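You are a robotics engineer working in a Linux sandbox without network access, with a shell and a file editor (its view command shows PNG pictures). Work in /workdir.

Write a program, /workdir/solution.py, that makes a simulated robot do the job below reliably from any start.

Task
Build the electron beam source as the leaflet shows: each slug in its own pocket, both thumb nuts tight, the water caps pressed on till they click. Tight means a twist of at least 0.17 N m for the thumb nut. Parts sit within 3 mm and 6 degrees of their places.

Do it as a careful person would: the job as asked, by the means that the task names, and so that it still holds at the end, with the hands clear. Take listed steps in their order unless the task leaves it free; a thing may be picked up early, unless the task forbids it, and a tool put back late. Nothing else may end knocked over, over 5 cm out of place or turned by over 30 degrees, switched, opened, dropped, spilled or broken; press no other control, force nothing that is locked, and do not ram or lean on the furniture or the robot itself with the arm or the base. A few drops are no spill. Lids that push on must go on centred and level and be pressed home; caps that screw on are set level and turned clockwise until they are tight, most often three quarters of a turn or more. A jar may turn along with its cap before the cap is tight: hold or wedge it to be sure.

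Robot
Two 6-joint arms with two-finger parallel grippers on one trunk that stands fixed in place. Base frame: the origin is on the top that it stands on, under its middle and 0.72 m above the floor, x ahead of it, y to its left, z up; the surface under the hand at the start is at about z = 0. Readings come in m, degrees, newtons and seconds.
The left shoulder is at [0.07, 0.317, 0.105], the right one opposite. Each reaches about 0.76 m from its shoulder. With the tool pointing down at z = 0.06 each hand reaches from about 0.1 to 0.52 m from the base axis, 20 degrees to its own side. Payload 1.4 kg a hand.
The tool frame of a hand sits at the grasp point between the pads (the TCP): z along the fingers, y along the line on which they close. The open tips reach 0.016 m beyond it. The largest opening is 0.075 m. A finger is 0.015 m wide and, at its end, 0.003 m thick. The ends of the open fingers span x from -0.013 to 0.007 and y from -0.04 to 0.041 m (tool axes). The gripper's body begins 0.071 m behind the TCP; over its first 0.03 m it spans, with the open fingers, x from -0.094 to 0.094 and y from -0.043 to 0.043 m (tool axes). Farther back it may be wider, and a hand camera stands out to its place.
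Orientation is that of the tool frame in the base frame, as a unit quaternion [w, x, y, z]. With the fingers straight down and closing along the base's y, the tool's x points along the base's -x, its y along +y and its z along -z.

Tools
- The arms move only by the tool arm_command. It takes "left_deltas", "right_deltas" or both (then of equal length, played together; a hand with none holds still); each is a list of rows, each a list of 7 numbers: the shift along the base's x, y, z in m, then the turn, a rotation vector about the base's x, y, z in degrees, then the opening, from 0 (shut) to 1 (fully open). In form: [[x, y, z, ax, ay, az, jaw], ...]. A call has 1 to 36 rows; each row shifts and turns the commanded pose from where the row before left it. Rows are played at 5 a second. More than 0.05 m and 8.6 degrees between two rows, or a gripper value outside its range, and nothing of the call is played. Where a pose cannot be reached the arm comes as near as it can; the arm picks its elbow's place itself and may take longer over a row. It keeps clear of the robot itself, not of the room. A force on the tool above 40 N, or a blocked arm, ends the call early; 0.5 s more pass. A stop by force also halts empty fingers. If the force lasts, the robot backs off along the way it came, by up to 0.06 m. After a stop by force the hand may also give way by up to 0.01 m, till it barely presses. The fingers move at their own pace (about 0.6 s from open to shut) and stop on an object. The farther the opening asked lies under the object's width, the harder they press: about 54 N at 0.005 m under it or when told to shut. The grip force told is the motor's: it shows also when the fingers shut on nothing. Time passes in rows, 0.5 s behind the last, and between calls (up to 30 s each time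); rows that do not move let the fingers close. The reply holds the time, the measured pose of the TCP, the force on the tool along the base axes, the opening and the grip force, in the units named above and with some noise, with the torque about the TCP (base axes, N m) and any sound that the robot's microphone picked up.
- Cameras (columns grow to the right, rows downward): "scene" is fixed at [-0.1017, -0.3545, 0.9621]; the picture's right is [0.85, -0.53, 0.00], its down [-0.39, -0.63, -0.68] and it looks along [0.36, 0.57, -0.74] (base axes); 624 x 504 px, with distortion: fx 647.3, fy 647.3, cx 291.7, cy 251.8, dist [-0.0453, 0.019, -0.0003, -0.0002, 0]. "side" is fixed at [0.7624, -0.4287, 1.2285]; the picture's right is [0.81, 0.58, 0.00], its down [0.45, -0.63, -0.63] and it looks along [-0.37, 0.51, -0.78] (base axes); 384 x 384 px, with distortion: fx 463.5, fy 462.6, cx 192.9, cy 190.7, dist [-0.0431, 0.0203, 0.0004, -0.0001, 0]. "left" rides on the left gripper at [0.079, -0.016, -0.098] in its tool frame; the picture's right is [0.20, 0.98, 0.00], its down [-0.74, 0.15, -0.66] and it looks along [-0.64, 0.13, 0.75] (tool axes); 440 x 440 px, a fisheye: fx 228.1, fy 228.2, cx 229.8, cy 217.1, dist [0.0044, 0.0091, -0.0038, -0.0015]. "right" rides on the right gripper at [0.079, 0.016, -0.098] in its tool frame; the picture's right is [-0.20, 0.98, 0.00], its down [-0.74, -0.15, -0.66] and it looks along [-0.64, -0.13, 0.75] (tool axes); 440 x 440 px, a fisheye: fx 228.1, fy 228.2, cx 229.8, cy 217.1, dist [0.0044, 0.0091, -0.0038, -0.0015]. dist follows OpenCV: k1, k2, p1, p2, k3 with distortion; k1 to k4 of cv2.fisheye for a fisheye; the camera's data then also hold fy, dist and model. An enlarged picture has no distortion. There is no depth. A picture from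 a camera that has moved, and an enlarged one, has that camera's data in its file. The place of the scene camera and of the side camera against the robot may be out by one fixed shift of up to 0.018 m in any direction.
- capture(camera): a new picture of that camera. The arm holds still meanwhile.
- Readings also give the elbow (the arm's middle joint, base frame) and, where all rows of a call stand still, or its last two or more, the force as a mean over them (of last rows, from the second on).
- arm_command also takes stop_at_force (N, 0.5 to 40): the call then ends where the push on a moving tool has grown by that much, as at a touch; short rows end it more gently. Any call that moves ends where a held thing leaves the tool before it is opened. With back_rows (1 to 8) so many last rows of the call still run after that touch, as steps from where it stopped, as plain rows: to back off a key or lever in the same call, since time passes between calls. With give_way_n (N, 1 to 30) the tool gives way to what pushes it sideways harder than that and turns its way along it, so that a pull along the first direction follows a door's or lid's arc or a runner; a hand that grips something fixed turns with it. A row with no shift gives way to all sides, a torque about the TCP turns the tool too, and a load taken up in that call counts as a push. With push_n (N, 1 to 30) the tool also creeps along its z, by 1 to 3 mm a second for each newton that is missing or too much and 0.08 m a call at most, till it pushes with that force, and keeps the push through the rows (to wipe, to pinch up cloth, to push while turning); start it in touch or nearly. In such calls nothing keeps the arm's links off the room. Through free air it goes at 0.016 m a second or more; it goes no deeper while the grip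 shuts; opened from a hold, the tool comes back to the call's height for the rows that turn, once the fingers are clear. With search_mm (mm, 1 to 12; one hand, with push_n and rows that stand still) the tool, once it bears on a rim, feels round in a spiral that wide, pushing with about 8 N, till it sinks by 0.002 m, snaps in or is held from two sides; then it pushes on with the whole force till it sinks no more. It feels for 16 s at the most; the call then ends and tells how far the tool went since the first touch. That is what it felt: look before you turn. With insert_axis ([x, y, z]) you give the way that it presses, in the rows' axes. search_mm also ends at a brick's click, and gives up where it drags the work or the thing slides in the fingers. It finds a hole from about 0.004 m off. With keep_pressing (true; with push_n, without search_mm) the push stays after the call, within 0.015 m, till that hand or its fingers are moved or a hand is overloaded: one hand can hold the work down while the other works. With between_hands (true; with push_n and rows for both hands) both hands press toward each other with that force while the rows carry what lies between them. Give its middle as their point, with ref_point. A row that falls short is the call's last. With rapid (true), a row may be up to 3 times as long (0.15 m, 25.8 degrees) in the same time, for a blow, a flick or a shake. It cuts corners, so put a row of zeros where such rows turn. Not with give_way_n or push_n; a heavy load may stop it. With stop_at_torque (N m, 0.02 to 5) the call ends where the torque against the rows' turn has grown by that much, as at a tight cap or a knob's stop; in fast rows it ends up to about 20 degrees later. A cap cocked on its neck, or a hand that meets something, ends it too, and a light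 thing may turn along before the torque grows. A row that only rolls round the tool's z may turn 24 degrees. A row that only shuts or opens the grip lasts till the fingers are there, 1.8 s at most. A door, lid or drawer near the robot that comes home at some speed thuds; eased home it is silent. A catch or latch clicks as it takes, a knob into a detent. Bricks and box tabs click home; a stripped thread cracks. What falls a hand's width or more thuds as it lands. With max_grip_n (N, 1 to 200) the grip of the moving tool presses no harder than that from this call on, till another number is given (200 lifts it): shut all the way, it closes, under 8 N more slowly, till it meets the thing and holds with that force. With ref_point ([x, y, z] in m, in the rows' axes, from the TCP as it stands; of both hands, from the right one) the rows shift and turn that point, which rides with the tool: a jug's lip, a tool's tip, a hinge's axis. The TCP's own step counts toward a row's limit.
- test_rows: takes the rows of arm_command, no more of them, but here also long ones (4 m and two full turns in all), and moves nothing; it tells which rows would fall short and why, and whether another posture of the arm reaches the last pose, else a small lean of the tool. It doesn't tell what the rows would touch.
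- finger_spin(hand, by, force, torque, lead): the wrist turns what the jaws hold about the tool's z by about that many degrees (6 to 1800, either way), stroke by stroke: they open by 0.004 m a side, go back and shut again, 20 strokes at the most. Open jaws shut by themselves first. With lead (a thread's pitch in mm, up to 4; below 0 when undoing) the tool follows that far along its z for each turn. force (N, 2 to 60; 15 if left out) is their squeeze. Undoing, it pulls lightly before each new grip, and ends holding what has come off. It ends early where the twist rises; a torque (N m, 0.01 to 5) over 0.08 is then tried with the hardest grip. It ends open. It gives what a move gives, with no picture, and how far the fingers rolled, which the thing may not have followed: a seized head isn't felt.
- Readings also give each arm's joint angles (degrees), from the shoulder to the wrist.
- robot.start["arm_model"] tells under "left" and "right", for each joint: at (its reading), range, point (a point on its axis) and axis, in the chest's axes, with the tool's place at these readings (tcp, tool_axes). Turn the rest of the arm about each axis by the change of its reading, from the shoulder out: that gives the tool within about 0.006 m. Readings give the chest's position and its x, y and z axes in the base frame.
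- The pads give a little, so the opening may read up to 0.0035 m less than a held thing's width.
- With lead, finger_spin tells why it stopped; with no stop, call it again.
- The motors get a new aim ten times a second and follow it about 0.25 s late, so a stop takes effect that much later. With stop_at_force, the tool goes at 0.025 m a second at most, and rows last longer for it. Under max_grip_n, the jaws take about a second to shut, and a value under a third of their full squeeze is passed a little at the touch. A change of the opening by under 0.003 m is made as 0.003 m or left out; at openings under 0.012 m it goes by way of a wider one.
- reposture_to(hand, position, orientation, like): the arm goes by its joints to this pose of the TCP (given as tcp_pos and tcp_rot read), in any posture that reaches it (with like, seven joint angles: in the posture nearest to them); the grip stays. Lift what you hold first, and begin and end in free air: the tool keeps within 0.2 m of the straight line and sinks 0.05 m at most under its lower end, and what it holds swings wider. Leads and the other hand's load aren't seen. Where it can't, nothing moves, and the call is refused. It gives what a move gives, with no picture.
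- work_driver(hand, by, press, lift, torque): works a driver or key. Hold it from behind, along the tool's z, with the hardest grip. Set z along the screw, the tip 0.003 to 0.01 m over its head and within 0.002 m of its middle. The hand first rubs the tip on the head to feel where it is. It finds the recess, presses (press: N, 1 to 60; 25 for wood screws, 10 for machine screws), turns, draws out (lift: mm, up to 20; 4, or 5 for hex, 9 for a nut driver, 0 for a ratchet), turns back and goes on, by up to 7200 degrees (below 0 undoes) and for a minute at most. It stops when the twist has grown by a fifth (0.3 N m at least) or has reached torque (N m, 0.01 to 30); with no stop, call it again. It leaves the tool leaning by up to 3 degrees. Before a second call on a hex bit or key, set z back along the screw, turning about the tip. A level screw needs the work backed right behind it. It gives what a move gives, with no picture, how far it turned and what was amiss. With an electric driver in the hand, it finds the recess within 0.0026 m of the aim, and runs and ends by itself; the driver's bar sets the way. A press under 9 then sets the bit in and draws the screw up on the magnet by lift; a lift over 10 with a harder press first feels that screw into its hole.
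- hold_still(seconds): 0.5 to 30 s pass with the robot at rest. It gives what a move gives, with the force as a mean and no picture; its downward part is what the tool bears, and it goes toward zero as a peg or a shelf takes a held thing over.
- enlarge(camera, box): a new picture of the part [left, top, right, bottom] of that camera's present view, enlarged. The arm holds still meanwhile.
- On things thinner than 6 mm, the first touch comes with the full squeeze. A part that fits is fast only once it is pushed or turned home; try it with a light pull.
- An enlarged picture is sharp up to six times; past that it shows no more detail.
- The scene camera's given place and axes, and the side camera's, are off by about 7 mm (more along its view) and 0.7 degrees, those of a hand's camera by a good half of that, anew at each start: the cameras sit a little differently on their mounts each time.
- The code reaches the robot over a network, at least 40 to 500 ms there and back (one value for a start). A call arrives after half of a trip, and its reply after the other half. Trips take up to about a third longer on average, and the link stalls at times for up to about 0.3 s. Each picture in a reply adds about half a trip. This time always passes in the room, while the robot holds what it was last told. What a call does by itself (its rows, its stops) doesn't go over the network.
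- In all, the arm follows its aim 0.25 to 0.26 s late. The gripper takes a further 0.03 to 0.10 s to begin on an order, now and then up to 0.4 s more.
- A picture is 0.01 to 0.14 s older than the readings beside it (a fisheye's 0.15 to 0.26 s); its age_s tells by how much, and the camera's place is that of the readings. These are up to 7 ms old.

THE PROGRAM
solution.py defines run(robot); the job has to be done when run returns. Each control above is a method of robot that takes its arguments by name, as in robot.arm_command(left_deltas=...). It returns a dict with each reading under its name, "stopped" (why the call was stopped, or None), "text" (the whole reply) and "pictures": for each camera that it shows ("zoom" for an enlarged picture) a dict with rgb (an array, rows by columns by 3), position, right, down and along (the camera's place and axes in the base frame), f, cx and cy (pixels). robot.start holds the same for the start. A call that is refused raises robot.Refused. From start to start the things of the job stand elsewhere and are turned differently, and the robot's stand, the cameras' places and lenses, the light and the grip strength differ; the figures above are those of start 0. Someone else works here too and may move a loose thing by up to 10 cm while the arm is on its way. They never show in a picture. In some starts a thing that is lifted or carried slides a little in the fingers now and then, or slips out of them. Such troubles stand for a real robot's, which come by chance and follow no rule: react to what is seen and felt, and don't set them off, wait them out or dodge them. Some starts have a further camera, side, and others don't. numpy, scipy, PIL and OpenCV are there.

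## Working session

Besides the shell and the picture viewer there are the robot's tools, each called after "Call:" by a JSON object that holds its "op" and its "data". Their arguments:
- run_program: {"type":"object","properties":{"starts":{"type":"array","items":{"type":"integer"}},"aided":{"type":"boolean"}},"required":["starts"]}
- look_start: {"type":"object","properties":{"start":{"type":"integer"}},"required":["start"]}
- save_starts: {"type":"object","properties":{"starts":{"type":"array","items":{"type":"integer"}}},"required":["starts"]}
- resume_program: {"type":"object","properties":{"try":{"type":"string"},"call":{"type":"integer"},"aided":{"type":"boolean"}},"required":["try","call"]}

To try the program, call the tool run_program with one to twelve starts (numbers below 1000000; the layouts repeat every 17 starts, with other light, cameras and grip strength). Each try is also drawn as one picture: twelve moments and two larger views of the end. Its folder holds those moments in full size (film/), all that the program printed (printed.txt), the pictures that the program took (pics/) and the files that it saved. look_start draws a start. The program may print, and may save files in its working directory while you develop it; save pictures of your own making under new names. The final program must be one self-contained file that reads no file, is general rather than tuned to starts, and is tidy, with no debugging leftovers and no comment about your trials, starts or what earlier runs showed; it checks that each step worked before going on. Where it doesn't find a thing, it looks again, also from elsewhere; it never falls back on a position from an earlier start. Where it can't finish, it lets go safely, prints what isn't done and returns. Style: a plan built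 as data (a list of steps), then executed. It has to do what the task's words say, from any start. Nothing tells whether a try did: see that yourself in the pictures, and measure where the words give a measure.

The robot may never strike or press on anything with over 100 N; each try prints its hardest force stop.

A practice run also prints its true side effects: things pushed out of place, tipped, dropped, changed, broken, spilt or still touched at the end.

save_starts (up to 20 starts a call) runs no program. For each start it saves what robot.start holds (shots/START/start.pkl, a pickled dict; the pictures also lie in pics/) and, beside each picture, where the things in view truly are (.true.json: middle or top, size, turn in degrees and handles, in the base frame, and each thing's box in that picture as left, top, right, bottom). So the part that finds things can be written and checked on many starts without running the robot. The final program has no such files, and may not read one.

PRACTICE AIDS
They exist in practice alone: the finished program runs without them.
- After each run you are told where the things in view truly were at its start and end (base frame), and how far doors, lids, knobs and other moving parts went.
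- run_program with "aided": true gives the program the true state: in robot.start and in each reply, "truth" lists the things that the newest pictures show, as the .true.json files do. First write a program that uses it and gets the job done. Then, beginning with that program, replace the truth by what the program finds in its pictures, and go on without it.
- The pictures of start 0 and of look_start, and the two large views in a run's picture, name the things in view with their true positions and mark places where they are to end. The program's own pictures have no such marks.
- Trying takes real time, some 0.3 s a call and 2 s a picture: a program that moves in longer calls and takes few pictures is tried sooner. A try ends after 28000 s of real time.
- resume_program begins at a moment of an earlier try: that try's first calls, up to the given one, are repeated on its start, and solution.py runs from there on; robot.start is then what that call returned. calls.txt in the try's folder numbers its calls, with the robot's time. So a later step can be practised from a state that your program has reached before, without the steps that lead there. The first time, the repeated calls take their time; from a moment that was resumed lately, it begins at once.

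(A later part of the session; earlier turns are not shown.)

Call:
{"op": "run_program", "data": {"starts": [160,161,162,163,164,165,166,167,168,169,170,171]}}

```text
start 160: the program ran to its end; ended at 1388 s after 1006 calls; force stops 0; side effects: none; picture: runs/045_start160/film.png
truly, at the start (base frame, m): crucible liner middle [0.116, 0.466, 0.009], turned -106.0 degrees; copper slug middle [0.271, 0.474, 0.012], turned 9.0 degrees; crucible liner middle [0.233, 0.415, 0.009], turned 22.0 degrees; alumina slug middle [0.516, 0.55, 0.012], turned -108.0 degrees; crucible liner middle [0.524, 0.291, 0.009], turned 78.0 degrees; nitride slug middle [0.185, 0.51, 0.012], turned -36.0 degrees; crucible liner middle [0.416, 0.614, 0.009], turned -154.0 degrees; chromia slug middle [0.313, 0.599, 0.012], turned -165.0 degrees; divider cross middle [0.359, 0.508, 0.026], turned -173.0 degrees; pole piece middle [0.455, 0.045, 0.038], turned -90.0 degrees; pole piece middle [0.455, -0.025, 0.038], turned 90.0 degrees; ceramic insulator middle [0.191, 0.271, 0.009], turned -119.0 degrees; ceramic insulator middle [0.516, -0.077, 0.009], turned 160.0 degrees; emitter block middle [0.507, 0.122, 0.007], turned -165.0 degrees; thumb nut middle [0.109, -0.02, 0.007], turned -161.0 degrees; thumb nut middle [0.296, 0.084, 0.007], turned 156.0 degrees
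truly, at the end (base frame, m): crucible liner middle [0.384, 0.2, 0.052], turned 149.0 degrees; copper slug middle [0.335, 0.25, 0.059], turned -47.0 degrees; crucible liner middle [0.384, 0.25, 0.052], turned -25.0 degrees; alumina slug middle [0.336, 0.2, 0.059], turned -150.0 degrees; crucible liner middle [0.335, 0.2, 0.051], turned 63.0 degrees; nitride slug middle [0.385, 0.201, 0.059], turned -156.0 degrees; crucible liner middle [0.334, 0.25, 0.052], turned -35.0 degrees; chromia slug middle [0.383, 0.25, 0.059], turned -130.0 degrees; divider cross middle [0.359, 0.226, 0.068], turned -90.0 degrees; pole piece middle [0.36, 0.31, 0.045], turned -90.0 degrees; pole piece middle [0.36, 0.14, 0.045], turned -90.0 degrees; ceramic insulator middle [0.252, 0.251, 0.021], turned 121.0 degrees; ceramic insulator middle [0.252, 0.198, 0.021], turned -146.0 degrees; emitter block middle [0.252, 0.224, 0.037], turned 90.0 degrees; thumb nut middle [0.252, 0.251, 0.051], turned -86.0 degrees; thumb nut middle [0.252, 0.199, 0.051], turned 173.0 degrees
Done: place the liner at x 40, y 25 mm on the plate
Done: place the liner at x 40, y -25 mm on the plate
Done: place the liner at x -10, y -25 mm on the plate
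Done: place the liner at x -10, y 25 mm on the plate
Trouble: the left arm did not get there: stopped in row 8 (left hand): the held thing left the tool; the commanded pose is now the measured one
Trouble: the left arm did not get there: stopped in row 6 (left hand): the held thing left the tool; the commanded pose is now the measured one
Done: place the green slug at x 40, y 25 mm on the plate
Done: place the yellow slug at x 40, y -25 mm on the plate
Done: place the white slug at x -10, y -25 mm on the plate
Done: place the orange slug at x -10, y 25 mm on the plate
Done: place the cross at x 15, y 0 mm on the plate
Done: place the pole piece at x 15, y 85 mm on the plate
Done: place the pole piece at x 15, y -85 mm on the plate
Done: place the insulator at x -93, y 26 mm on the plate
Done: place the insulator at x -93, y -26 mm on the plate
Done: place the emitter at x -93, y 0 mm on the plate
Done: place the nut at x -93, y 26 mm on the plate
Done: tighten the nut at x -93, y 26 mm on the plate
Done: place the nut at x -93, y -26 mm on the plate
Done: tighten the nut at x -93, y -26 mm on the plate
Done: press on the blue cap at x 100, y 35 mm on the plate
Done: press on the red cap at x 100, y -35 mm on the plate

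start 161: the program ran to its end; ended at 1577 s after 980 calls; force stops 0; side effects: none; picture: runs/045_start161/film.png
truly, at the start (base frame, m): crucible liner middle [0.143, -0.069, 0.009], turned 73.0 degrees; copper slug middle [0.282, 0.099, 0.012], turned 163.0 degrees; crucible liner middle [0.113, 0.165, 0.009], turned -39.0 degrees; alumina slug middle [0.279, 0.29, 0.012], turned 169.0 degrees; crucible liner middle [0.522, 0.057, 0.009], turned 61.0 degrees; nitride slug middle [0.214, -0.059, 0.012], turned 101.0 degrees; crucible liner middle [0.27, 0.047, 0.009], turned 101.0 degrees; chromia slug middle [0.386, 0.107, 0.012], turned -92.0 degrees; divider cross middle [0.487, 0.185, 0.026], turned -19.0 degrees; pole piece middle [0.455, -0.255, 0.038], turned -90.0 degrees; pole piece middle [0.455, -0.325, 0.038], turned 90.0 degrees; ceramic insulator middle [0.182, -0.209, 0.009], turned 77.0 degrees; ceramic insulator middle [0.539, -0.139, 0.009], turned -11.0 degrees; emitter block middle [0.316, -0.424, 0.007], turned -178.0 degrees; thumb nut middle [0.546, -0.434, 0.007], turned -166.0 degrees; thumb nut middle [0.199, -0.5, 0.007], turned 64.0 degrees
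truly, at the end (base frame, m): crucible liner middle [0.386, -0.05, 0.051], turned -62.0 degrees; copper slug middle [0.336, -0.05, 0.06], turned 44.0 degrees; crucible liner middle [0.336, -0.05, 0.052], turned -143.0 degrees; alumina slug middle [0.335, -0.1, 0.059], turned 2.0 degrees; crucible liner middle [0.334, -0.099, 0.052], turned 26.0 degrees; nitride slug middle [0.385, -0.099, 0.059], turned 5.0 degrees; crucible liner middle [0.384, -0.1, 0.052], turned 62.0 degrees; chromia slug middle [0.385, -0.051, 0.059], turned 53.0 degrees; divider cross middle [0.36, -0.075, 0.068], turned -90.0 degrees; pole piece middle [0.36, 0.01, 0.045], turned -90.0 degrees; pole piece middle [0.36, -0.16, 0.045], turned -90.0 degrees; ceramic insulator middle [0.252, -0.049, 0.021], turned -175.0 degrees; ceramic insulator middle [0.252, -0.101, 0.021], turned 16.0 degrees; emitter block middle [0.253, -0.075, 0.037], turned -90.0 degrees; thumb nut middle [0.252, -0.101, 0.051], turned 107.0 degrees; thumb nut middle [0.252, -0.049, 0.051], turned -163.0 degrees
Done: place the liner at x 40, y 25 mm on the plate
Done: place the liner at x 40, y -25 mm on the plate
Trouble: the liner is not where it was
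Done: place the liner at x -10, y -25 mm on the plate
Done: place the liner at x -10, y 25 mm on the plate
Done: place the green slug at x 40, y 25 mm on the plate
Done: place the yellow slug at x 40, y -25 mm on the plate
Done: place the white slug at x -10, y -25 mm on the plate
Done: place the orange slug at x -10, y 25 mm on the plate
Done: place the cross at x 15, y 0 mm on the plate
Done: place the pole piece at x 15, y 85 mm on the plate
Done: place the pole piece at x 15, y -85 mm on the plate
Done: place the insulator at x -93, y 26 mm on the plate
Done: place the insulator at x -93, y -26 mm on the plate
Done: place the emitter at x -93, y 0 mm on the plate
Trouble: the nut stops at +5 mm from its seat
Done: place the nut at x -93, y 26 mm on the plate
Done: tighten the nut at x -93, y 26 mm on the plate
Done: place the nut at x -93, y -26 mm on the plate
Done: tighten the nut at x -93, y -26 mm on the plate
Done: press on the blue cap at x 100, y 35 mm on the plate
Done: press on the red cap at x 100, y -35 mm on the plate

start 162: the program ran to its end; ended at 1743 s after 1014 calls; force stops 0; side effects: none; picture: runs/045_start162/film.png
truly, at the start (base frame, m): crucible liner middle [0.179, 0.521, 0.009], turned 42.0 degrees; copper slug middle [0.154, 0.409, 0.012], turned -37.0 degrees; crucible liner middle [0.247, 0.352, 0.009], turned -43.0 degrees; alumina slug middle [0.38, 0.544, 0.012], turned 82.0 degrees; crucible liner middle [0.295, 0.608, 0.009], turned 22.0 degrees; nitride slug middle [0.55, 0.425, 0.012], turned -90.0 degrees; crucible liner middle [0.187, 0.196, 0.009], turned 48.0 degrees; chromia slug middle [0.444, 0.555, 0.012], turned -149.0 degrees; divider cross middle [0.387, 0.38, 0.026], turned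 -38.0 degrees; pole piece middle [0.455, 0.045, 0.038], turned -90.0 degrees; pole piece middle [0.455, -0.025, 0.038], turned 90.0 degrees; ceramic insulator middle [0.405, -0.1, 0.009], turned 39.0 degrees; ceramic insulator middle [0.285, 0.039, 0.009], turned 66.0 degrees; emitter block middle [0.06, -0.115, 0.007], turned -54.0 degrees; thumb nut middle [0.359, -0.092, 0.007], turned -55.0 degrees; thumb nut middle [0.406, 0.103, 0.007], turned 9.0 degrees
truly, at the end (base frame, m): crucible liner middle [0.386, 0.25, 0.052], turned -37.0 degrees; copper slug middle [0.334, 0.249, 0.059], turned -137.0 degrees; crucible liner middle [0.335, 0.2, 0.051], turned -114.0 degrees; alumina slug middle [0.335, 0.2, 0.059], turned -49.0 degrees; crucible liner middle [0.386, 0.2, 0.052], turned -15.0 degrees; nitride slug middle [0.384, 0.2, 0.059], turned -100.0 degrees; crucible liner middle [0.334, 0.249, 0.052], turned 48.0 degrees; chromia slug middle [0.384, 0.25, 0.059], turned 168.0 degrees; divider cross middle [0.359, 0.225, 0.068], turned 0.0 degrees; pole piece middle [0.36, 0.31, 0.045], turned -90.0 degrees; pole piece middle [0.36, 0.14, 0.045], turned -90.0 degrees; ceramic insulator middle [0.252, 0.199, 0.021], turned 73.0 degrees; ceramic insulator middle [0.252, 0.251, 0.021], turned 18.0 degrees; emitter block middle [0.251, 0.226, 0.037], turned -90.0 degrees; thumb nut middle [0.252, 0.199, 0.051], turned -141.0 degrees; thumb nut middle [0.252, 0.251, 0.051], turned 72.0 degrees
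Done: place the liner at x 40, y 25 mm on the plate
Trouble: the liner stops at +3 mm from its seat
Done: place the liner at x 40, y -25 mm on the plate
Done: place the liner at x -10, y -25 mm on the plate
Done: place the liner at x -10, y 25 mm on the plate
Done: place the green slug at x 40, y 25 mm on the plate
Done: place the yellow slug at x 40, y -25 mm on the plate
Done: place the white slug at x -10, y -25 mm on the plate
Done: place the orange slug at x -10, y 25 mm on the plate
Done: place the cross at x 15, y 0 mm on the plate
Done: place the pole piece at x 15, y 85 mm on the plate
Done: place the pole piece at x 15, y -85 mm on the plate
Done: place the insulator at x -93, y 26 mm on the plate
Done: place the insulator at x -93, y -26 mm on the plate
Done: place the emitter at x -93, y 0 mm on the plate
Done: place the nut at x -93, y 26 mm on the plate
Done: tighten the nut at x -93, y 26 mm on the plate
Done: place the nut at x -93, y -26 mm on the plate
Done: tighten the nut at x -93, y -26 mm on the plate
Trouble: the left arm did not get there: stopped in row 22 (left hand): the held thing left the tool; the commanded pose is now the measured one
Done: press on the blue cap at x 100, y 35 mm on the plate
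Done: press on the red cap at x 100, y -35 mm on the plate

start 163: the program ran to its end; ended at 1262 s after 871 calls; force stops 0; side effects: none; picture: runs/045_start163/film.png
truly, at the start (base frame, m): crucible liner middle [0.41, 0.571, 0.009], turned -121.0 degrees; copper slug middle [0.103, 0.505, 0.012], turned 53.0 degrees; crucible liner middle [0.265, 0.577, 0.009], turned 93.0 degrees; alumina slug middle [0.26, 0.456, 0.012], turned -168.0 degrees; crucible liner middle [0.428, 0.3, 0.009], turned 170.0 degrees; nitride slug middle [0.159, 0.188, 0.012], turned -135.0 degrees; crucible liner middle [0.187, 0.406, 0.009], turned -89.0 degrees; chromia slug middle [0.303, 0.418, 0.012], turned -106.0 degrees; divider cross middle [0.425, 0.422, 0.026], turned 34.0 degrees; pole piece middle [0.405, -0.005, 0.038], turned -90.0 degrees; pole piece middle [0.405, -0.075, 0.038], turned 90.0 degrees; ceramic insulator middle [0.172, 0.354, 0.009], turned -107.0 degrees; ceramic insulator middle [0.423, 0.159, 0.009], turned -60.0 degrees; emitter block middle [0.215, 0.03, 0.007], turned 124.0 degrees; thumb nut middle [0.445, 0.066, 0.007], turned 100.0 degrees; thumb nut middle [0.08, 0.125, 0.007], turned 72.0 degrees
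truly, at the end (base frame, m): crucible liner middle [0.284, 0.2, 0.052], turned -78.0 degrees; copper slug middle [0.283, 0.201, 0.059], turned -37.0 degrees; crucible liner middle [0.334, 0.15, 0.052], turned 81.0 degrees; alumina slug middle [0.284, 0.15, 0.059], turned 129.0 degrees; crucible liner middle [0.335, 0.2, 0.052], turned 150.0 degrees; nitride slug middle [0.334, 0.151, 0.059], turned -167.0 degrees; crucible liner middle [0.284, 0.15, 0.052], turned -177.0 degrees; chromia slug middle [0.334, 0.2, 0.059], turned -144.0 degrees; divider cross middle [0.309, 0.175, 0.068], turned 0.0 degrees; pole piece middle [0.31, 0.26, 0.045], turned -90.0 degrees; pole piece middle [0.31, 0.09, 0.045], turned -90.0 degrees; ceramic insulator middle [0.202, 0.149, 0.021], turned 106.0 degrees; ceramic insulator middle [0.202, 0.201, 0.021], turned -147.0 degrees; emitter block middle [0.203, 0.175, 0.037], turned 90.0 degrees; thumb nut middle [0.202, 0.149, 0.051], turned 97.0 degrees; thumb nut middle [0.202, 0.201, 0.051], turned 120.0 degrees
Done: place the liner at x 40, y 25 mm on the plate
Done: place the liner at x 40, y -25 mm on the plate
Done: place the liner at x -10, y -25 mm on the plate
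Done: place the liner at x -10, y 25 mm on the plate
Done: place the green slug at x 40, y 25 mm on the plate
Done: place the yellow slug at x 40, y -25 mm on the plate
Done: place the white slug at x -10, y -25 mm on the plate
Done: place the orange slug at x -10, y 25 mm on the plate
Done: place the cross at x 15, y 0 mm on the plate
Done: place the pole piece at x 15, y 85 mm on the plate
Done: place the pole piece at x 15, y -85 mm on the plate
Done: place the insulator at x -93, y 26 mm on the plate
Done: place the insulator at x -93, y -26 mm on the plate
Done: place the emitter at x -93, y 0 mm on the plate
Done: place the nut at x -93, y 26 mm on the plate
Done: tighten the nut at x -93, y 26 mm on the plate
Done: place the nut at x -93, y -26 mm on the plate
Done: tighten the nut at x -93, y -26 mm on the plate
Done: press on the blue cap at x 100, y 35 mm on the plate
Done: press on the red cap at x 100, y -35 mm on the plate

start 164: the program ran to its end; ended at 1415 s after 936 calls; force stops 0; side effects: none; picture: runs/045_start164/film.png
truly, at the start (base frame, m): crucible liner middle [0.284, 0.281, 0.009], turned -154.0 degrees; copper slug middle [0.382, 0.052, 0.012], turned -124.0 degrees; crucible liner middle [0.268, 0.207, 0.009], turned -80.0 degrees; alumina slug middle [0.087, -0.053, 0.012], turned 33.0 degrees; crucible liner middle [0.259, 0.061, 0.009], turned 66.0 degrees; nitride slug middle [-0.025, 0.266, 0.012], turned -168.0 degrees; crucible liner middle [0.105, 0.009, 0.009], turned -178.0 degrees; chromia slug middle [0.389, 0.282, 0.012], turned -170.0 degrees; divider cross middle [0.368, 0.162, 0.026], turned 101.0 degrees; pole piece middle [0.355, -0.255, 0.038], turned -90.0 degrees; pole piece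 middle [0.355, -0.325, 0.038], turned 90.0 degrees; ceramic insulator middle [0.118, -0.4, 0.009], turned -134.0 degrees; ceramic insulator middle [0.411, -0.097, 0.009], turned 85.0 degrees; emitter block middle [0.053, -0.15, 0.007], turned -104.0 degrees; thumb nut middle [0.312, -0.392, 0.007], turned 47.0 degrees; thumb nut middle [0.182, -0.192, 0.007], turned -174.0 degrees
truly, at the end (base frame, m): crucible liner middle [0.236, -0.05, 0.052], turned 54.0 degrees; copper slug middle [0.235, -0.051, 0.06], turned -160.0 degrees; crucible liner middle [0.235, -0.1, 0.052], turned -128.0 degrees; alumina slug middle [0.234, -0.1, 0.059], turned 20.0 degrees; crucible liner middle [0.285, -0.051, 0.052], turned 145.0 degrees; nitride slug middle [0.284, -0.101, 0.059], turned 1.0 degrees; crucible liner middle [0.284, -0.1, 0.052], turned 138.0 degrees; chromia slug middle [0.285, -0.049, 0.059], turned 145.0 degrees; divider cross middle [0.259, -0.075, 0.068], turned 90.0 degrees; pole piece middle [0.26, 0.01, 0.045], turned -90.0 degrees; pole piece middle [0.26, -0.16, 0.045], turned -90.0 degrees; ceramic insulator middle [0.152, -0.101, 0.021], turned -62.0 degrees; ceramic insulator middle [0.152, -0.049, 0.021], turned -122.0 degrees; emitter block middle [0.152, -0.074, 0.037], turned -90.0 degrees; thumb nut middle [0.152, -0.049, 0.051], turned 134.0 degrees; thumb nut middle [0.152, -0.101, 0.051], turned 11.0 degrees
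Done: place the liner at x 40, y 25 mm on the plate
Done: place the liner at x 40, y -25 mm on the plate
Done: place the liner at x -10, y -25 mm on the plate
Done: place the liner at x -10, y 25 mm on the plate
Done: place the green slug at x 40, y 25 mm on the plate
Trouble: the yellow slug does not show well from over it
Done: place the yellow slug at x 40, y -25 mm on the plate
Done: place the white slug at x -10, y -25 mm on the plate
Done: place the orange slug at x -10, y 25 mm on the plate
Done: place the cross at x 15, y 0 mm on the plate
Done: place the pole piece at x 15, y 85 mm on the plate
Done: place the pole piece at x 15, y -85 mm on the plate
Done: place the insulator at x -93, y 26 mm on the plate
Done: place the insulator at x -93, y -26 mm on the plate
Trouble: the emitter stops at +11 mm from its seat
Done: place the emitter at x -93, y 0 mm on the plate
Done: place the nut at x -93, y 26 mm on the plate
Done: tighten the nut at x -93, y 26 mm on the plate
Done: place the nut at x -93, y -26 mm on the plate
Done: tighten the nut at x -93, y -26 mm on the plate
Done: press on the blue cap at x 100, y 35 mm on the plate
Done: press on the red cap at x 100, y -35 mm on the plate

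start 165: the program ran to its end; ended at 1676 s after 908 calls; force stops 0; side effects: none; picture: runs/045_start165/film.png
truly, at the start (base frame, m): crucible liner middle [0.142, 0.105, 0.009], turned -169.0 degrees; copper slug middle [0.535, 0.235, 0.012], turned 72.0 degrees; crucible liner middle [0.261, 0.122, 0.009], turned -126.0 degrees; alumina slug middle [0.282, 0.24, 0.012], turned 97.0 degrees; crucible liner middle [0.163, -0.031, 0.009], turned 2.0 degrees; nitride slug middle [0.224, 0.331, 0.012], turned 80.0 degrees; crucible liner middle [0.228, 0.227, 0.009], turned -21.0 degrees; chromia slug middle [0.236, 0.041, 0.012], turned -103.0 degrees; divider cross middle [0.421, 0.159, 0.026], turned -86.0 degrees; pole piece middle [0.455, -0.255, 0.038], turned -90.0 degrees; pole piece middle [0.455, -0.325, 0.038], turned 90.0 degrees; ceramic insulator middle [0.232, -0.2, 0.009], turned 58.0 degrees; ceramic insulator middle [0.181, -0.393, 0.009], turned -7.0 degrees; emitter block middle [0.127, -0.477, 0.007], turned 159.0 degrees; thumb nut middle [0.178, -0.147, 0.007], turned 178.0 degrees; thumb nut middle [0.363, -0.47, 0.007], turned -121.0 degrees
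truly, at the end (base frame, m): crucible liner middle [0.384, -0.1, 0.052], turned 160.0 degrees; copper slug middle [0.335, -0.049, 0.059], turned 34.0 degrees; crucible liner middle [0.335, -0.1, 0.052], turned -161.0 degrees; alumina slug middle [0.334, -0.1, 0.059], turned 152.0 degrees; crucible liner middle [0.385, -0.05, 0.052], turned -142.0 degrees; nitride slug middle [0.384, -0.1, 0.059], turned -31.0 degrees; crucible liner middle [0.334, -0.05, 0.051], turned 178.0 degrees; chromia slug middle [0.384, -0.051, 0.059], turned -141.0 degrees; divider cross middle [0.36, -0.076, 0.068], turned -90.0 degrees; pole piece middle [0.36, 0.01, 0.045], turned -91.0 degrees; pole piece middle [0.349, -0.348, 0.004], turned -106.0 degrees; ceramic insulator middle [0.232, -0.2, 0.009], turned 58.0 degrees; ceramic insulator middle [0.181, -0.393, 0.009], turned -7.0 degrees; emitter block middle [0.127, -0.477, 0.007], turned 159.0 degrees; thumb nut middle [0.178, -0.147, 0.007], turned 178.0 degrees; thumb nut middle [0.363, -0.47, 0.007], turned -121.0 degrees
Done: place the liner at x 40, y 25 mm on the plate
Done: place the liner at x 40, y -25 mm on the plate
Done: place the liner at x -10, y -25 mm on the plate
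Done: place the liner at x -10, y 25 mm on the plate
Done: place the green slug at x 40, y 25 mm on the plate
Done: place the yellow slug at x 40, y -25 mm on the plate
Done: place the white slug at x -10, y -25 mm on the plate
Done: place the orange slug at x -10, y 25 mm on the plate
Done: place the cross at x 15, y 0 mm on the plate
Done: place the pole piece at x 15, y 85 mm on the plate
Trouble: the right arm did not get there: stopped in row 12 (right hand): the held thing left the tool; the commanded pose is now the measured one
Trouble: no pole piece is found
Trouble: no pole piece is found
Trouble: the pole piece is not where it was
Trouble: no pole piece is found
Not done: place the pole piece at x 15, y -85 mm on the plate
Not done: place the insulator at x -93, y 26 mm on the plate
Not done: place the insulator at x -93, y -26 mm on the plate
Not done: place the emitter at x -93, y 0 mm on the plate
Not done: place the nut at x -93, y 26 mm on the plate
Not done: tighten the nut at x -93, y 26 mm on the plate
Not done: place the nut at x -93, y -26 mm on the plate
Not done: tighten the nut at x -93, y -26 mm on the plate
Not done: press on the blue cap at x 100, y 35 mm on the plate
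Not done: press on the red cap at x 100, y -35 mm on the plate

start 166: the program ran to its end; ended at 1359 s after 850 calls; force stops 0; side effects: none; picture: runs/045_start166/film.png
truly, at the start (base frame, m): crucible liner middle [0.132, -0.22, 0.009], turned -68.0 degrees; copper slug middle [0.141, 0.222, 0.012], turned 171.0 degrees; crucible liner middle [0.306, 0.291, 0.009], turned -124.0 degrees; alumina slug middle [0.124, 0.07, 0.012], turned -77.0 degrees; crucible liner middle [0.258, 0.083, 0.009], turned -154.0 degrees; nitride slug middle [0.094, 0.146, 0.012], turned 88.0 degrees; crucible liner middle [0.46, 0.207, 0.009], turned 161.0 degrees; chromia slug middle [0.237, 0.217, 0.012], turned 20.0 degrees; divider cross middle [0.405, 0.075, 0.026], turned -119.0 degrees; pole piece middle [0.405, -0.255, 0.038], turned -90.0 degrees; pole piece middle [0.405, -0.325, 0.038], turned 90.0 degrees; ceramic insulator middle [0.506, -0.373, 0.009], turned -39.0 degrees; ceramic insulator middle [0.333, -0.244, 0.009], turned -175.0 degrees; emitter block middle [0.29, -0.403, 0.007], turned 163.0 degrees; thumb nut middle [0.228, -0.217, 0.007], turned 100.0 degrees; thumb nut middle [0.441, -0.19, 0.007], turned -134.0 degrees
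truly, at the end (base frame, m): crucible liner middle [0.286, -0.05, 0.052], turned 77.0 degrees; copper slug middle [0.284, -0.05, 0.06], turned -145.0 degrees; crucible liner middle [0.285, -0.1, 0.051], turned 176.0 degrees; alumina slug middle [0.285, -0.1, 0.058], turned 99.0 degrees; crucible liner middle [0.335, -0.05, 0.051], turned 92.0 degrees; nitride slug middle [0.334, -0.1, 0.059], turned 21.0 degrees; crucible liner middle [0.335, -0.099, 0.051], turned 113.0 degrees; chromia slug middle [0.335, -0.049, 0.059], turned -117.0 degrees; divider cross middle [0.309, -0.074, 0.068], turned 180.0 degrees; pole piece middle [0.31, 0.01, 0.045], turned -90.0 degrees; pole piece middle [0.31, -0.16, 0.045], turned -90.0 degrees; ceramic insulator middle [0.202, -0.101, 0.021], turned 20.0 degrees; ceramic insulator middle [0.202, -0.049, 0.021], turned -72.0 degrees; emitter block middle [0.201, -0.075, 0.037], turned -90.0 degrees; thumb nut middle [0.202, -0.101, 0.051], turned -141.0 degrees; thumb nut middle [0.202, -0.049, 0.051], turned 167.0 degrees
Done: place the liner at x 40, y 25 mm on the plate
Done: place the liner at x 40, y -25 mm on the plate
Done: place the liner at x -10, y -25 mm on the plate
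Trouble: the right arm did not get there: row 3 (row 3: the arm would meet the robot's body; short by 0.011 m and 1.0 degrees)
Done: place the liner at x -10, y 25 mm on the plate
Done: place the green slug at x 40, y 25 mm on the plate
Done: place the yellow slug at x 40, y -25 mm on the plate
Done: place the white slug at x -10, y -25 mm on the plate
Done: place the orange slug at x -10, y 25 mm on the plate
Done: place the cross at x 15, y 0 mm on the plate
Done: place the pole piece at x 15, y 85 mm on the plate
Done: place the pole piece at x 15, y -85 mm on the plate
Done: place the insulator at x -93, y 26 mm on the plate
Done: place the insulator at x -93, y -26 mm on the plate
Done: place the emitter at x -93, y 0 mm on the plate
Done: place the nut at x -93, y 26 mm on the plate
Done: tighten the nut at x -93, y 26 mm on the plate
Done: place the nut at x -93, y -26 mm on the plate
Done: tighten the nut at x -93, y -26 mm on the plate
Done: press on the blue cap at x 100, y 35 mm on the plate
Done: press on the red cap at x 100, y -35 mm on the plate

start 167: the program ran to its end; ended at 1479 s after 908 calls; force stops 0; side effects: none; picture: runs/045_start167/film.png
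truly, at the start (base frame, m): crucible liner middle [0.575, 0.561, 0.009], turned 6.0 degrees; copper slug middle [0.331, 0.72, 0.012], turned 158.0 degrees; crucible liner middle [0.399, 0.598, 0.009], turned 153.0 degrees; alumina slug middle [0.562, 0.626, 0.012], turned 161.0 degrees; crucible liner middle [0.203, 0.677, 0.009], turned -175.0 degrees; nitride slug middle [0.276, 0.621, 0.012], turned 151.0 degrees; crucible liner middle [0.196, 0.433, 0.009], turned 126.0 degrees; chromia slug middle [0.377, 0.685, 0.012], turned -46.0 degrees; divider cross middle [0.374, 0.477, 0.026], turned 22.0 degrees; pole piece middle [0.455, 0.145, 0.038], turned -90.0 degrees; pole piece middle [0.455, 0.075, 0.038], turned 90.0 degrees; ceramic insulator middle [0.128, 0.182, 0.009], turned 148.0 degrees; ceramic insulator middle [0.582, 0.027, 0.009], turned -163.0 degrees; emitter block middle [0.097, 0.061, 0.007], turned -109.0 degrees; thumb nut middle [0.327, 0.009, 0.007], turned -129.0 degrees; thumb nut middle [0.311, 0.169, 0.007], turned -103.0 degrees
truly, at the end (base frame, m): crucible liner middle [0.335, 0.35, 0.052], turned 35.0 degrees; copper slug middle [0.334, 0.349, 0.059], turned 105.0 degrees; crucible liner middle [0.334, 0.3, 0.052], turned 9.0 degrees; alumina slug middle [0.333, 0.3, 0.059], turned 126.0 degrees; crucible liner middle [0.384, 0.35, 0.052], turned 77.0 degrees; nitride slug middle [0.385, 0.299, 0.06], turned 85.0 degrees; crucible liner middle [0.384, 0.3, 0.052], turned 76.0 degrees; chromia slug middle [0.384, 0.35, 0.059], turned -80.0 degrees; divider cross middle [0.359, 0.324, 0.068], turned 0.0 degrees; pole piece middle [0.36, 0.41, 0.045], turned -90.0 degrees; pole piece middle [0.36, 0.24, 0.045], turned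 -90.0 degrees; ceramic insulator middle [0.252, 0.351, 0.021], turned -81.0 degrees; ceramic insulator middle [0.252, 0.299, 0.021], turned -126.0 degrees; emitter block middle [0.252, 0.325, 0.037], turned 90.0 degrees; thumb nut middle [0.252, 0.299, 0.051], turned -83.0 degrees; thumb nut middle [0.252, 0.351, 0.051], turned -53.0 degrees
Done: place the liner at x 40, y 25 mm on the plate
Done: place the liner at x 40, y -25 mm on the plate
Done: place the liner at x -10, y -25 mm on the plate
Done: place the liner at x -10, y 25 mm on the plate
Done: place the green slug at x 40, y 25 mm on the plate
Done: place the yellow slug at x 40, y -25 mm on the plate
Done: place the white slug at x -10, y -25 mm on the plate
Done: place the orange slug at x -10, y 25 mm on the plate
Done: place the cross at x 15, y 0 mm on the plate
Done: place the pole piece at x 15, y 85 mm on the plate
Done: place the pole piece at x 15, y -85 mm on the plate
Done: place the insulator at x -93, y 26 mm on the plate
Done: place the insulator at x -93, y -26 mm on the plate
Done: place the emitter at x -93, y 0 mm on the plate
Done: place the nut at x -93, y 26 mm on the plate
Done: tighten the nut at x -93, y 26 mm on the plate
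Done: place the nut at x -93, y -26 mm on the plate
Done: tighten the nut at x -93, y -26 mm on the plate
Done: press on the blue cap at x 100, y 35 mm on the plate
Done: press on the red cap at x 100, y -35 mm on the plate

start 168: the program ran to its end; ended at 1551 s after 942 calls; force stops 0; side effects: none; picture: runs/045_start168/film.png
truly, at the start (base frame, m): crucible liner middle [0.509, 0.411, 0.009], turned 78.0 degrees; copper slug middle [0.058, 0.099, 0.012], turned 33.0 degrees; crucible liner middle [0.176, -0.05, 0.009], turned -87.0 degrees; alumina slug middle [0.381, 0.344, 0.012], turned -77.0 degrees; crucible liner middle [0.277, 0.341, 0.009], turned 109.0 degrees; nitride slug middle [0.133, 0.403, 0.012], turned -151.0 degrees; crucible liner middle [0.487, 0.114, 0.009], turned -107.0 degrees; chromia slug middle [0.439, 0.334, 0.012], turned 110.0 degrees; divider cross middle [0.352, 0.176, 0.026], turned -55.0 degrees; pole piece middle [0.455, -0.155, 0.038], turned -90.0 degrees; pole piece middle [0.455, -0.225, 0.038], turned 90.0 degrees; ceramic insulator middle [0.506, -0.298, 0.009], turned 122.0 degrees; ceramic insulator middle [0.183, -0.225, 0.009], turned -136.0 degrees; emitter block middle [0.372, -0.363, 0.007], turned 177.0 degrees; thumb nut middle [0.349, -0.3, 0.007], turned -64.0 degrees; thumb nut middle [0.142, -0.308, 0.007], turned -13.0 degrees
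truly, at the end (base frame, m): crucible liner middle [0.335, 0.051, 0.051], turned 45.0 degrees; copper slug middle [0.335, 0.05, 0.059], turned 142.0 degrees; crucible liner middle [0.385, -0.001, 0.052], turned -103.0 degrees; alumina slug middle [0.335, 0.0, 0.059], turned -131.0 degrees; crucible liner middle [0.385, 0.051, 0.052], turned 68.0 degrees; nitride slug middle [0.385, -0.001, 0.059], turned -74.0 degrees; crucible liner middle [0.335, 0.001, 0.052], turned -120.0 degrees; chromia slug middle [0.384, 0.05, 0.059], turned 67.0 degrees; divider cross middle [0.359, 0.026, 0.068], turned -90.0 degrees; pole piece middle [0.36, 0.11, 0.045], turned -90.0 degrees; pole piece middle [0.36, -0.06, 0.045], turned -90.0 degrees; ceramic insulator middle [0.252, 0.051, 0.021], turned -14.0 degrees; emitter block middle [0.252, 0.025, 0.037], turned -90.0 degrees; thumb nut middle [0.252, 0.051, 0.051], turned -98.0 degrees; thumb nut middle [0.252, -0.001, 0.051], turned 21.0 degrees; water cap middle [0.445, 0.06, 0.051], turned 118.0 degrees
Done: place the liner at x 40, y 25 mm on the plate
Done: place the liner at x 40, y -25 mm on the plate
Done: place the liner at x -10, y -25 mm on the plate
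Done: place the liner at x -10, y 25 mm on the plate
Done: place the green slug at x 40, y 25 mm on the plate
Done: place the yellow slug at x 40, y -25 mm on the plate
Done: place the white slug at x -10, y -25 mm on the plate
Done: place the orange slug at x -10, y 25 mm on the plate
Done: place the cross at x 15, y 0 mm on the plate
Done: place the pole piece at x 15, y 85 mm on the plate
Done: place the pole piece at x 15, y -85 mm on the plate
Trouble: the insulator is not where it was
Done: place the insulator at x -93, y 26 mm on the plate
Done: place the insulator at x -93, y -26 mm on the plate
Done: place the emitter at x -93, y 0 mm on the plate
Done: place the nut at x -93, y 26 mm on the plate
Done: tighten the nut at x -93, y 26 mm on the plate
Trouble: the right arm did not get there: row 3 (row 3: the arm would meet the robot's body; short by 0.011 m and 2.0 degrees)
Done: place the nut at x -93, y -26 mm on the plate
Done: tighten the nut at x -93, y -26 mm on the plate
Done: press on the blue cap at x 100, y 35 mm on the plate
Done: press on the red cap at x 100, y -35 mm on the plate

start 169: the program ran to its end; ended at 1344 s after 951 calls; force stops 0; side effects: none; picture: runs/045_start169/film.png
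truly, at the start (base frame, m): crucible liner middle [0.202, -0.073, 0.009], turned -67.0 degrees; copper slug middle [0.49, 0.38, 0.012], turned -113.0 degrees; crucible liner middle [0.241, 0.344, 0.009], turned 103.0 degrees; alumina slug middle [0.29, 0.288, 0.012], turned -123.0 degrees; crucible liner middle [0.139, 0.102, 0.009], turned 4.0 degrees; nitride slug middle [0.438, 0.262, 0.012], turned 74.0 degrees; crucible liner middle [0.148, 0.181, 0.009], turned 43.0 degrees; chromia slug middle [0.169, 0.369, 0.012], turned 49.0 degrees; divider cross middle [0.488, 0.156, 0.026], turned 65.0 degrees; pole piece middle [0.455, -0.155, 0.038], turned -90.0 degrees; pole piece middle [0.455, -0.225, 0.038], turned 90.0 degrees; ceramic insulator middle [0.355, -0.187, 0.009], turned 64.0 degrees; ceramic insulator middle [0.581, -0.274, 0.009], turned 72.0 degrees; emitter block middle [0.281, -0.203, 0.007], turned -132.0 degrees; thumb nut middle [0.479, -0.346, 0.007], turned 17.0 degrees; thumb nut middle [0.207, -0.234, 0.007], turned -118.0 degrees
truly, at the end (base frame, m): crucible liner middle [0.384, 0.0, 0.052], turned -63.0 degrees; copper slug middle [0.334, 0.051, 0.059], turned -170.0 degrees; crucible liner middle [0.336, 0.0, 0.051], turned -45.0 degrees; alumina slug middle [0.335, 0.0, 0.059], turned -54.0 degrees; crucible liner middle [0.386, 0.051, 0.052], turned -59.0 degrees; nitride slug middle [0.385, 0.001, 0.059], turned 33.0 degrees; crucible liner middle [0.335, 0.051, 0.052], turned 43.0 degrees; chromia slug middle [0.386, 0.05, 0.059], turned -166.0 degrees; divider cross middle [0.36, 0.025, 0.068], turned 0.0 degrees; pole piece middle [0.36, 0.11, 0.045], turned -90.0 degrees; pole piece middle [0.36, -0.06, 0.045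], turned -90.0 degrees; ceramic insulator middle [0.252, 0.051, 0.021], turned -156.0 degrees; ceramic insulator middle [0.252, -0.001, 0.021], turned 133.0 degrees; emitter block middle [0.251, 0.024, 0.037], turned -90.0 degrees; thumb nut middle [0.252, 0.051, 0.051], turned 101.0 degrees; thumb nut middle [0.252, -0.001, 0.051], turned -50.0 degrees
Done: place the liner at x 40, y 25 mm on the plate
Done: place the liner at x 40, y -25 mm on the plate
Done: place the liner at x -10, y -25 mm on the plate
Done: place the liner at x -10, y 25 mm on the plate
Done: place the green slug at x 40, y 25 mm on the plate
Done: place the yellow slug at x 40, y -25 mm on the plate
Done: place the white slug at x -10, y -25 mm on the plate
Done: place the orange slug at x -10, y 25 mm on the plate
Done: place the cross at x 15, y 0 mm on the plate
Done: place the pole piece at x 15, y 85 mm on the plate
Done: place the pole piece at x 15, y -85 mm on the plate
Trouble: the insulator is not where it was
Done: place the insulator at x -93, y 26 mm on the plate
Done: place the insulator at x -93, y -26 mm on the plate
Done: place the emitter at x -93, y 0 mm on the plate
Done: place the nut at x -93, y 26 mm on the plate
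Done: tighten the nut at x -93, y 26 mm on the plate
Done: place the nut at x -93, y -26 mm on the plate
Done: tighten the nut at x -93, y -26 mm on the plate
Trouble: the blue cap does not click
Done: press on the blue cap at x 100, y 35 mm on the plate
Done: press on the red cap at x 100, y -35 mm on the plate

start 170: the program ran to its end; ended at 1607 s after 970 calls; force stops 0; side effects: none; picture: runs/045_start170/film.png
truly, at the start (base frame, m): crucible liner middle [0.452, 0.61, 0.009], turned -100.0 degrees; copper slug middle [0.315, 0.649, 0.012], turned -141.0 degrees; crucible liner middle [0.199, 0.286, 0.009], turned 119.0 degrees; alumina slug middle [0.203, 0.439, 0.012], turned -143.0 degrees; crucible liner middle [0.066, 0.688, 0.009], turned 26.0 degrees; nitride slug middle [0.385, 0.663, 0.012], turned 68.0 degrees; crucible liner middle [0.318, 0.732, 0.009], turned -101.0 degrees; chromia slug middle [0.343, 0.458, 0.012], turned -47.0 degrees; divider cross middle [0.309, 0.556, 0.026], turned 11.0 degrees; pole piece middle [0.455, 0.145, 0.038], turned -90.0 degrees; pole piece middle [0.455, 0.075, 0.038], turned 90.0 degrees; ceramic insulator middle [0.305, -0.021, 0.009], turned -143.0 degrees; ceramic insulator middle [0.389, -0.108, 0.009], turned 91.0 degrees; emitter block middle [0.485, 0.235, 0.007], turned -86.0 degrees; thumb nut middle [0.507, -0.015, 0.007], turned 11.0 degrees; thumb nut middle [0.317, 0.106, 0.007], turned -125.0 degrees
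truly, at the end (base frame, m): crucible liner middle [0.384, 0.3, 0.052], turned -140.0 degrees; copper slug middle [0.333, 0.35, 0.06], turned 76.0 degrees; crucible liner middle [0.334, 0.349, 0.052], turned 103.0 degrees; alumina slug middle [0.335, 0.299, 0.059], turned -177.0 degrees; crucible liner middle [0.385, 0.35, 0.051], turned -94.0 degrees; nitride slug middle [0.384, 0.3, 0.059], turned 18.0 degrees; crucible liner middle [0.335, 0.3, 0.051], turned -162.0 degrees; chromia slug middle [0.384, 0.349, 0.058], turned -61.0 degrees; divider cross middle [0.361, 0.325, 0.068], turned 91.0 degrees; pole piece middle [0.36, 0.41, 0.045], turned -90.0 degrees; pole piece middle [0.36, 0.24, 0.045], turned -90.0 degrees; ceramic insulator middle [0.252, 0.351, 0.021], turned -56.0 degrees; ceramic insulator middle [0.252, 0.299, 0.021], turned -59.0 degrees; emitter block middle [0.252, 0.324, 0.037], turned 90.0 degrees; thumb nut middle [0.252, 0.299, 0.051], turned 47.0 degrees; thumb nut middle [0.252, 0.351, 0.051], turned -71.0 degrees
Trouble: the liner has been moved
Done: place the liner at x 40, y 25 mm on the plate
Done: place the liner at x 40, y -25 mm on the plate
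Done: place the liner at x -10, y -25 mm on the plate
Done: place the liner at x -10, y 25 mm on the plate
Done: place the green slug at x 40, y 25 mm on the plate
Done: place the yellow slug at x 40, y -25 mm on the plate
Done: place the white slug at x -10, y -25 mm on the plate
Done: place the orange slug at x -10, y 25 mm on the plate
Done: place the cross at x 15, y 0 mm on the plate
Done: place the pole piece at x 15, y 85 mm on the plate
Done: place the pole piece at x 15, y -85 mm on the plate
Done: place the insulator at x -93, y 26 mm on the plate
Done: place the insulator at x -93, y -26 mm on the plate
Done: place the emitter at x -93, y 0 mm on the plate
Done: place the nut at x -93, y 26 mm on the plate
Done: tighten the nut at x -93, y 26 mm on the plate
Done: place the nut at x -93, y -26 mm on the plate
Done: tighten the nut at x -93, y -26 mm on the plate
Done: press on the blue cap at x 100, y 35 mm on the plate
Trouble: the red cap is not where it was
Done: press on the red cap at x 100, y -35 mm on the plate

start 171: the program ran to its end; ended at 1486 s after 893 calls; force stops 0; side effects: none; picture: runs/045_start171/film.png
truly, at the start (base frame, m): crucible liner middle [0.205, -0.057, 0.009], turned 11.0 degrees; copper slug middle [0.407, 0.22, 0.012], turned -86.0 degrees; crucible liner middle [0.486, 0.183, 0.009], turned -22.0 degrees; alumina slug middle [0.199, 0.092, 0.012], turned -80.0 degrees; crucible liner middle [0.269, 0.307, 0.009], turned 16.0 degrees; nitride slug middle [0.34, 0.169, 0.012], turned -175.0 degrees; crucible liner middle [0.265, 0.385, 0.009], turned 85.0 degrees; chromia slug middle [0.45, 0.364, 0.012], turned 158.0 degrees; divider cross middle [0.163, 0.187, 0.026], turned 0.0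 degrees; pole piece middle [0.455, -0.155, 0.038], turned -90.0 degrees; pole piece middle [0.455, -0.225, 0.038], turned 90.0 degrees; ceramic insulator middle [0.511, -0.075, 0.009], turned 150.0 degrees; ceramic insulator middle [0.196, -0.16, 0.009], turned -77.0 degrees; emitter block middle [0.534, -0.334, 0.007], turned -166.0 degrees; thumb nut middle [0.274, -0.243, 0.007], turned -67.0 degrees; thumb nut middle [0.218, -0.108, 0.007], turned 94.0 degrees
truly, at the end (base frame, m): crucible liner middle [0.335, 0.001, 0.052], turned -43.0 degrees; copper slug middle [0.334, 0.051, 0.059], turned -88.0 degrees; crucible liner middle [0.335, 0.05, 0.052], turned 36.0 degrees; alumina slug middle [0.336, 0.002, 0.059], turned -151.0 degrees; crucible liner middle [0.385, 0.05, 0.052], turned -82.0 degrees; nitride slug middle [0.385, 0.0, 0.059], turned 163.0 degrees; crucible liner middle [0.384, 0.0, 0.052], turned 117.0 degrees; chromia slug middle [0.386, 0.05, 0.059], turned 8.0 degrees; divider cross middle [0.36, 0.026, 0.068], turned 91.0 degrees; pole piece middle [0.36, 0.11, 0.045], turned -90.0 degrees; pole piece middle [0.36, -0.06, 0.045], turned -90.0 degrees; ceramic insulator middle [0.252, -0.001, 0.021], turned -168.0 degrees; ceramic insulator middle [0.252, 0.051, 0.021], turned 6.0 degrees; emitter block middle [0.252, 0.025, 0.037], turned -90.0 degrees; thumb nut middle [0.252, 0.051, 0.051], turned -73.0 degrees; thumb nut middle [0.252, -0.001, 0.051], turned 101.0 degrees
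Done: place the liner at x 40, y 25 mm on the plate
Done: place the liner at x 40, y -25 mm on the plate
Done: place the liner at x -10, y -25 mm on the plate
Done: place the liner at x -10, y 25 mm on the plate
Done: place the green slug at x 40, y 25 mm on the plate
Done: place the yellow slug at x 40, y -25 mm on the plate
Done: place the white slug at x -10, y -25 mm on the plate
Done: place the orange slug at x -10, y 25 mm on the plate
Done: place the cross at x 15, y 0 mm on the plate
Done: place the pole piece at x 15, y 85 mm on the plate
Done: place the pole piece at x 15, y -85 mm on the plate
Done: place the insulator at x -93, y 26 mm on the plate
Done: place the insulator at x -93, y -26 mm on the plate
Done: place the emitter at x -93, y 0 mm on the plate
Done: place the nut at x -93, y 26 mm on the plate
Done: tighten the nut at x -93, y 26 mm on the plate
Done: place the nut at x -93, y -26 mm on the plate
Done: tighten the nut at x -93, y -26 mm on the plate
Trouble: the blue cap is not where it was
Done: press on the blue cap at x 100, y 35 mm on the plate
Done: press on the red cap at x 100, y -35 mm on the plate
```

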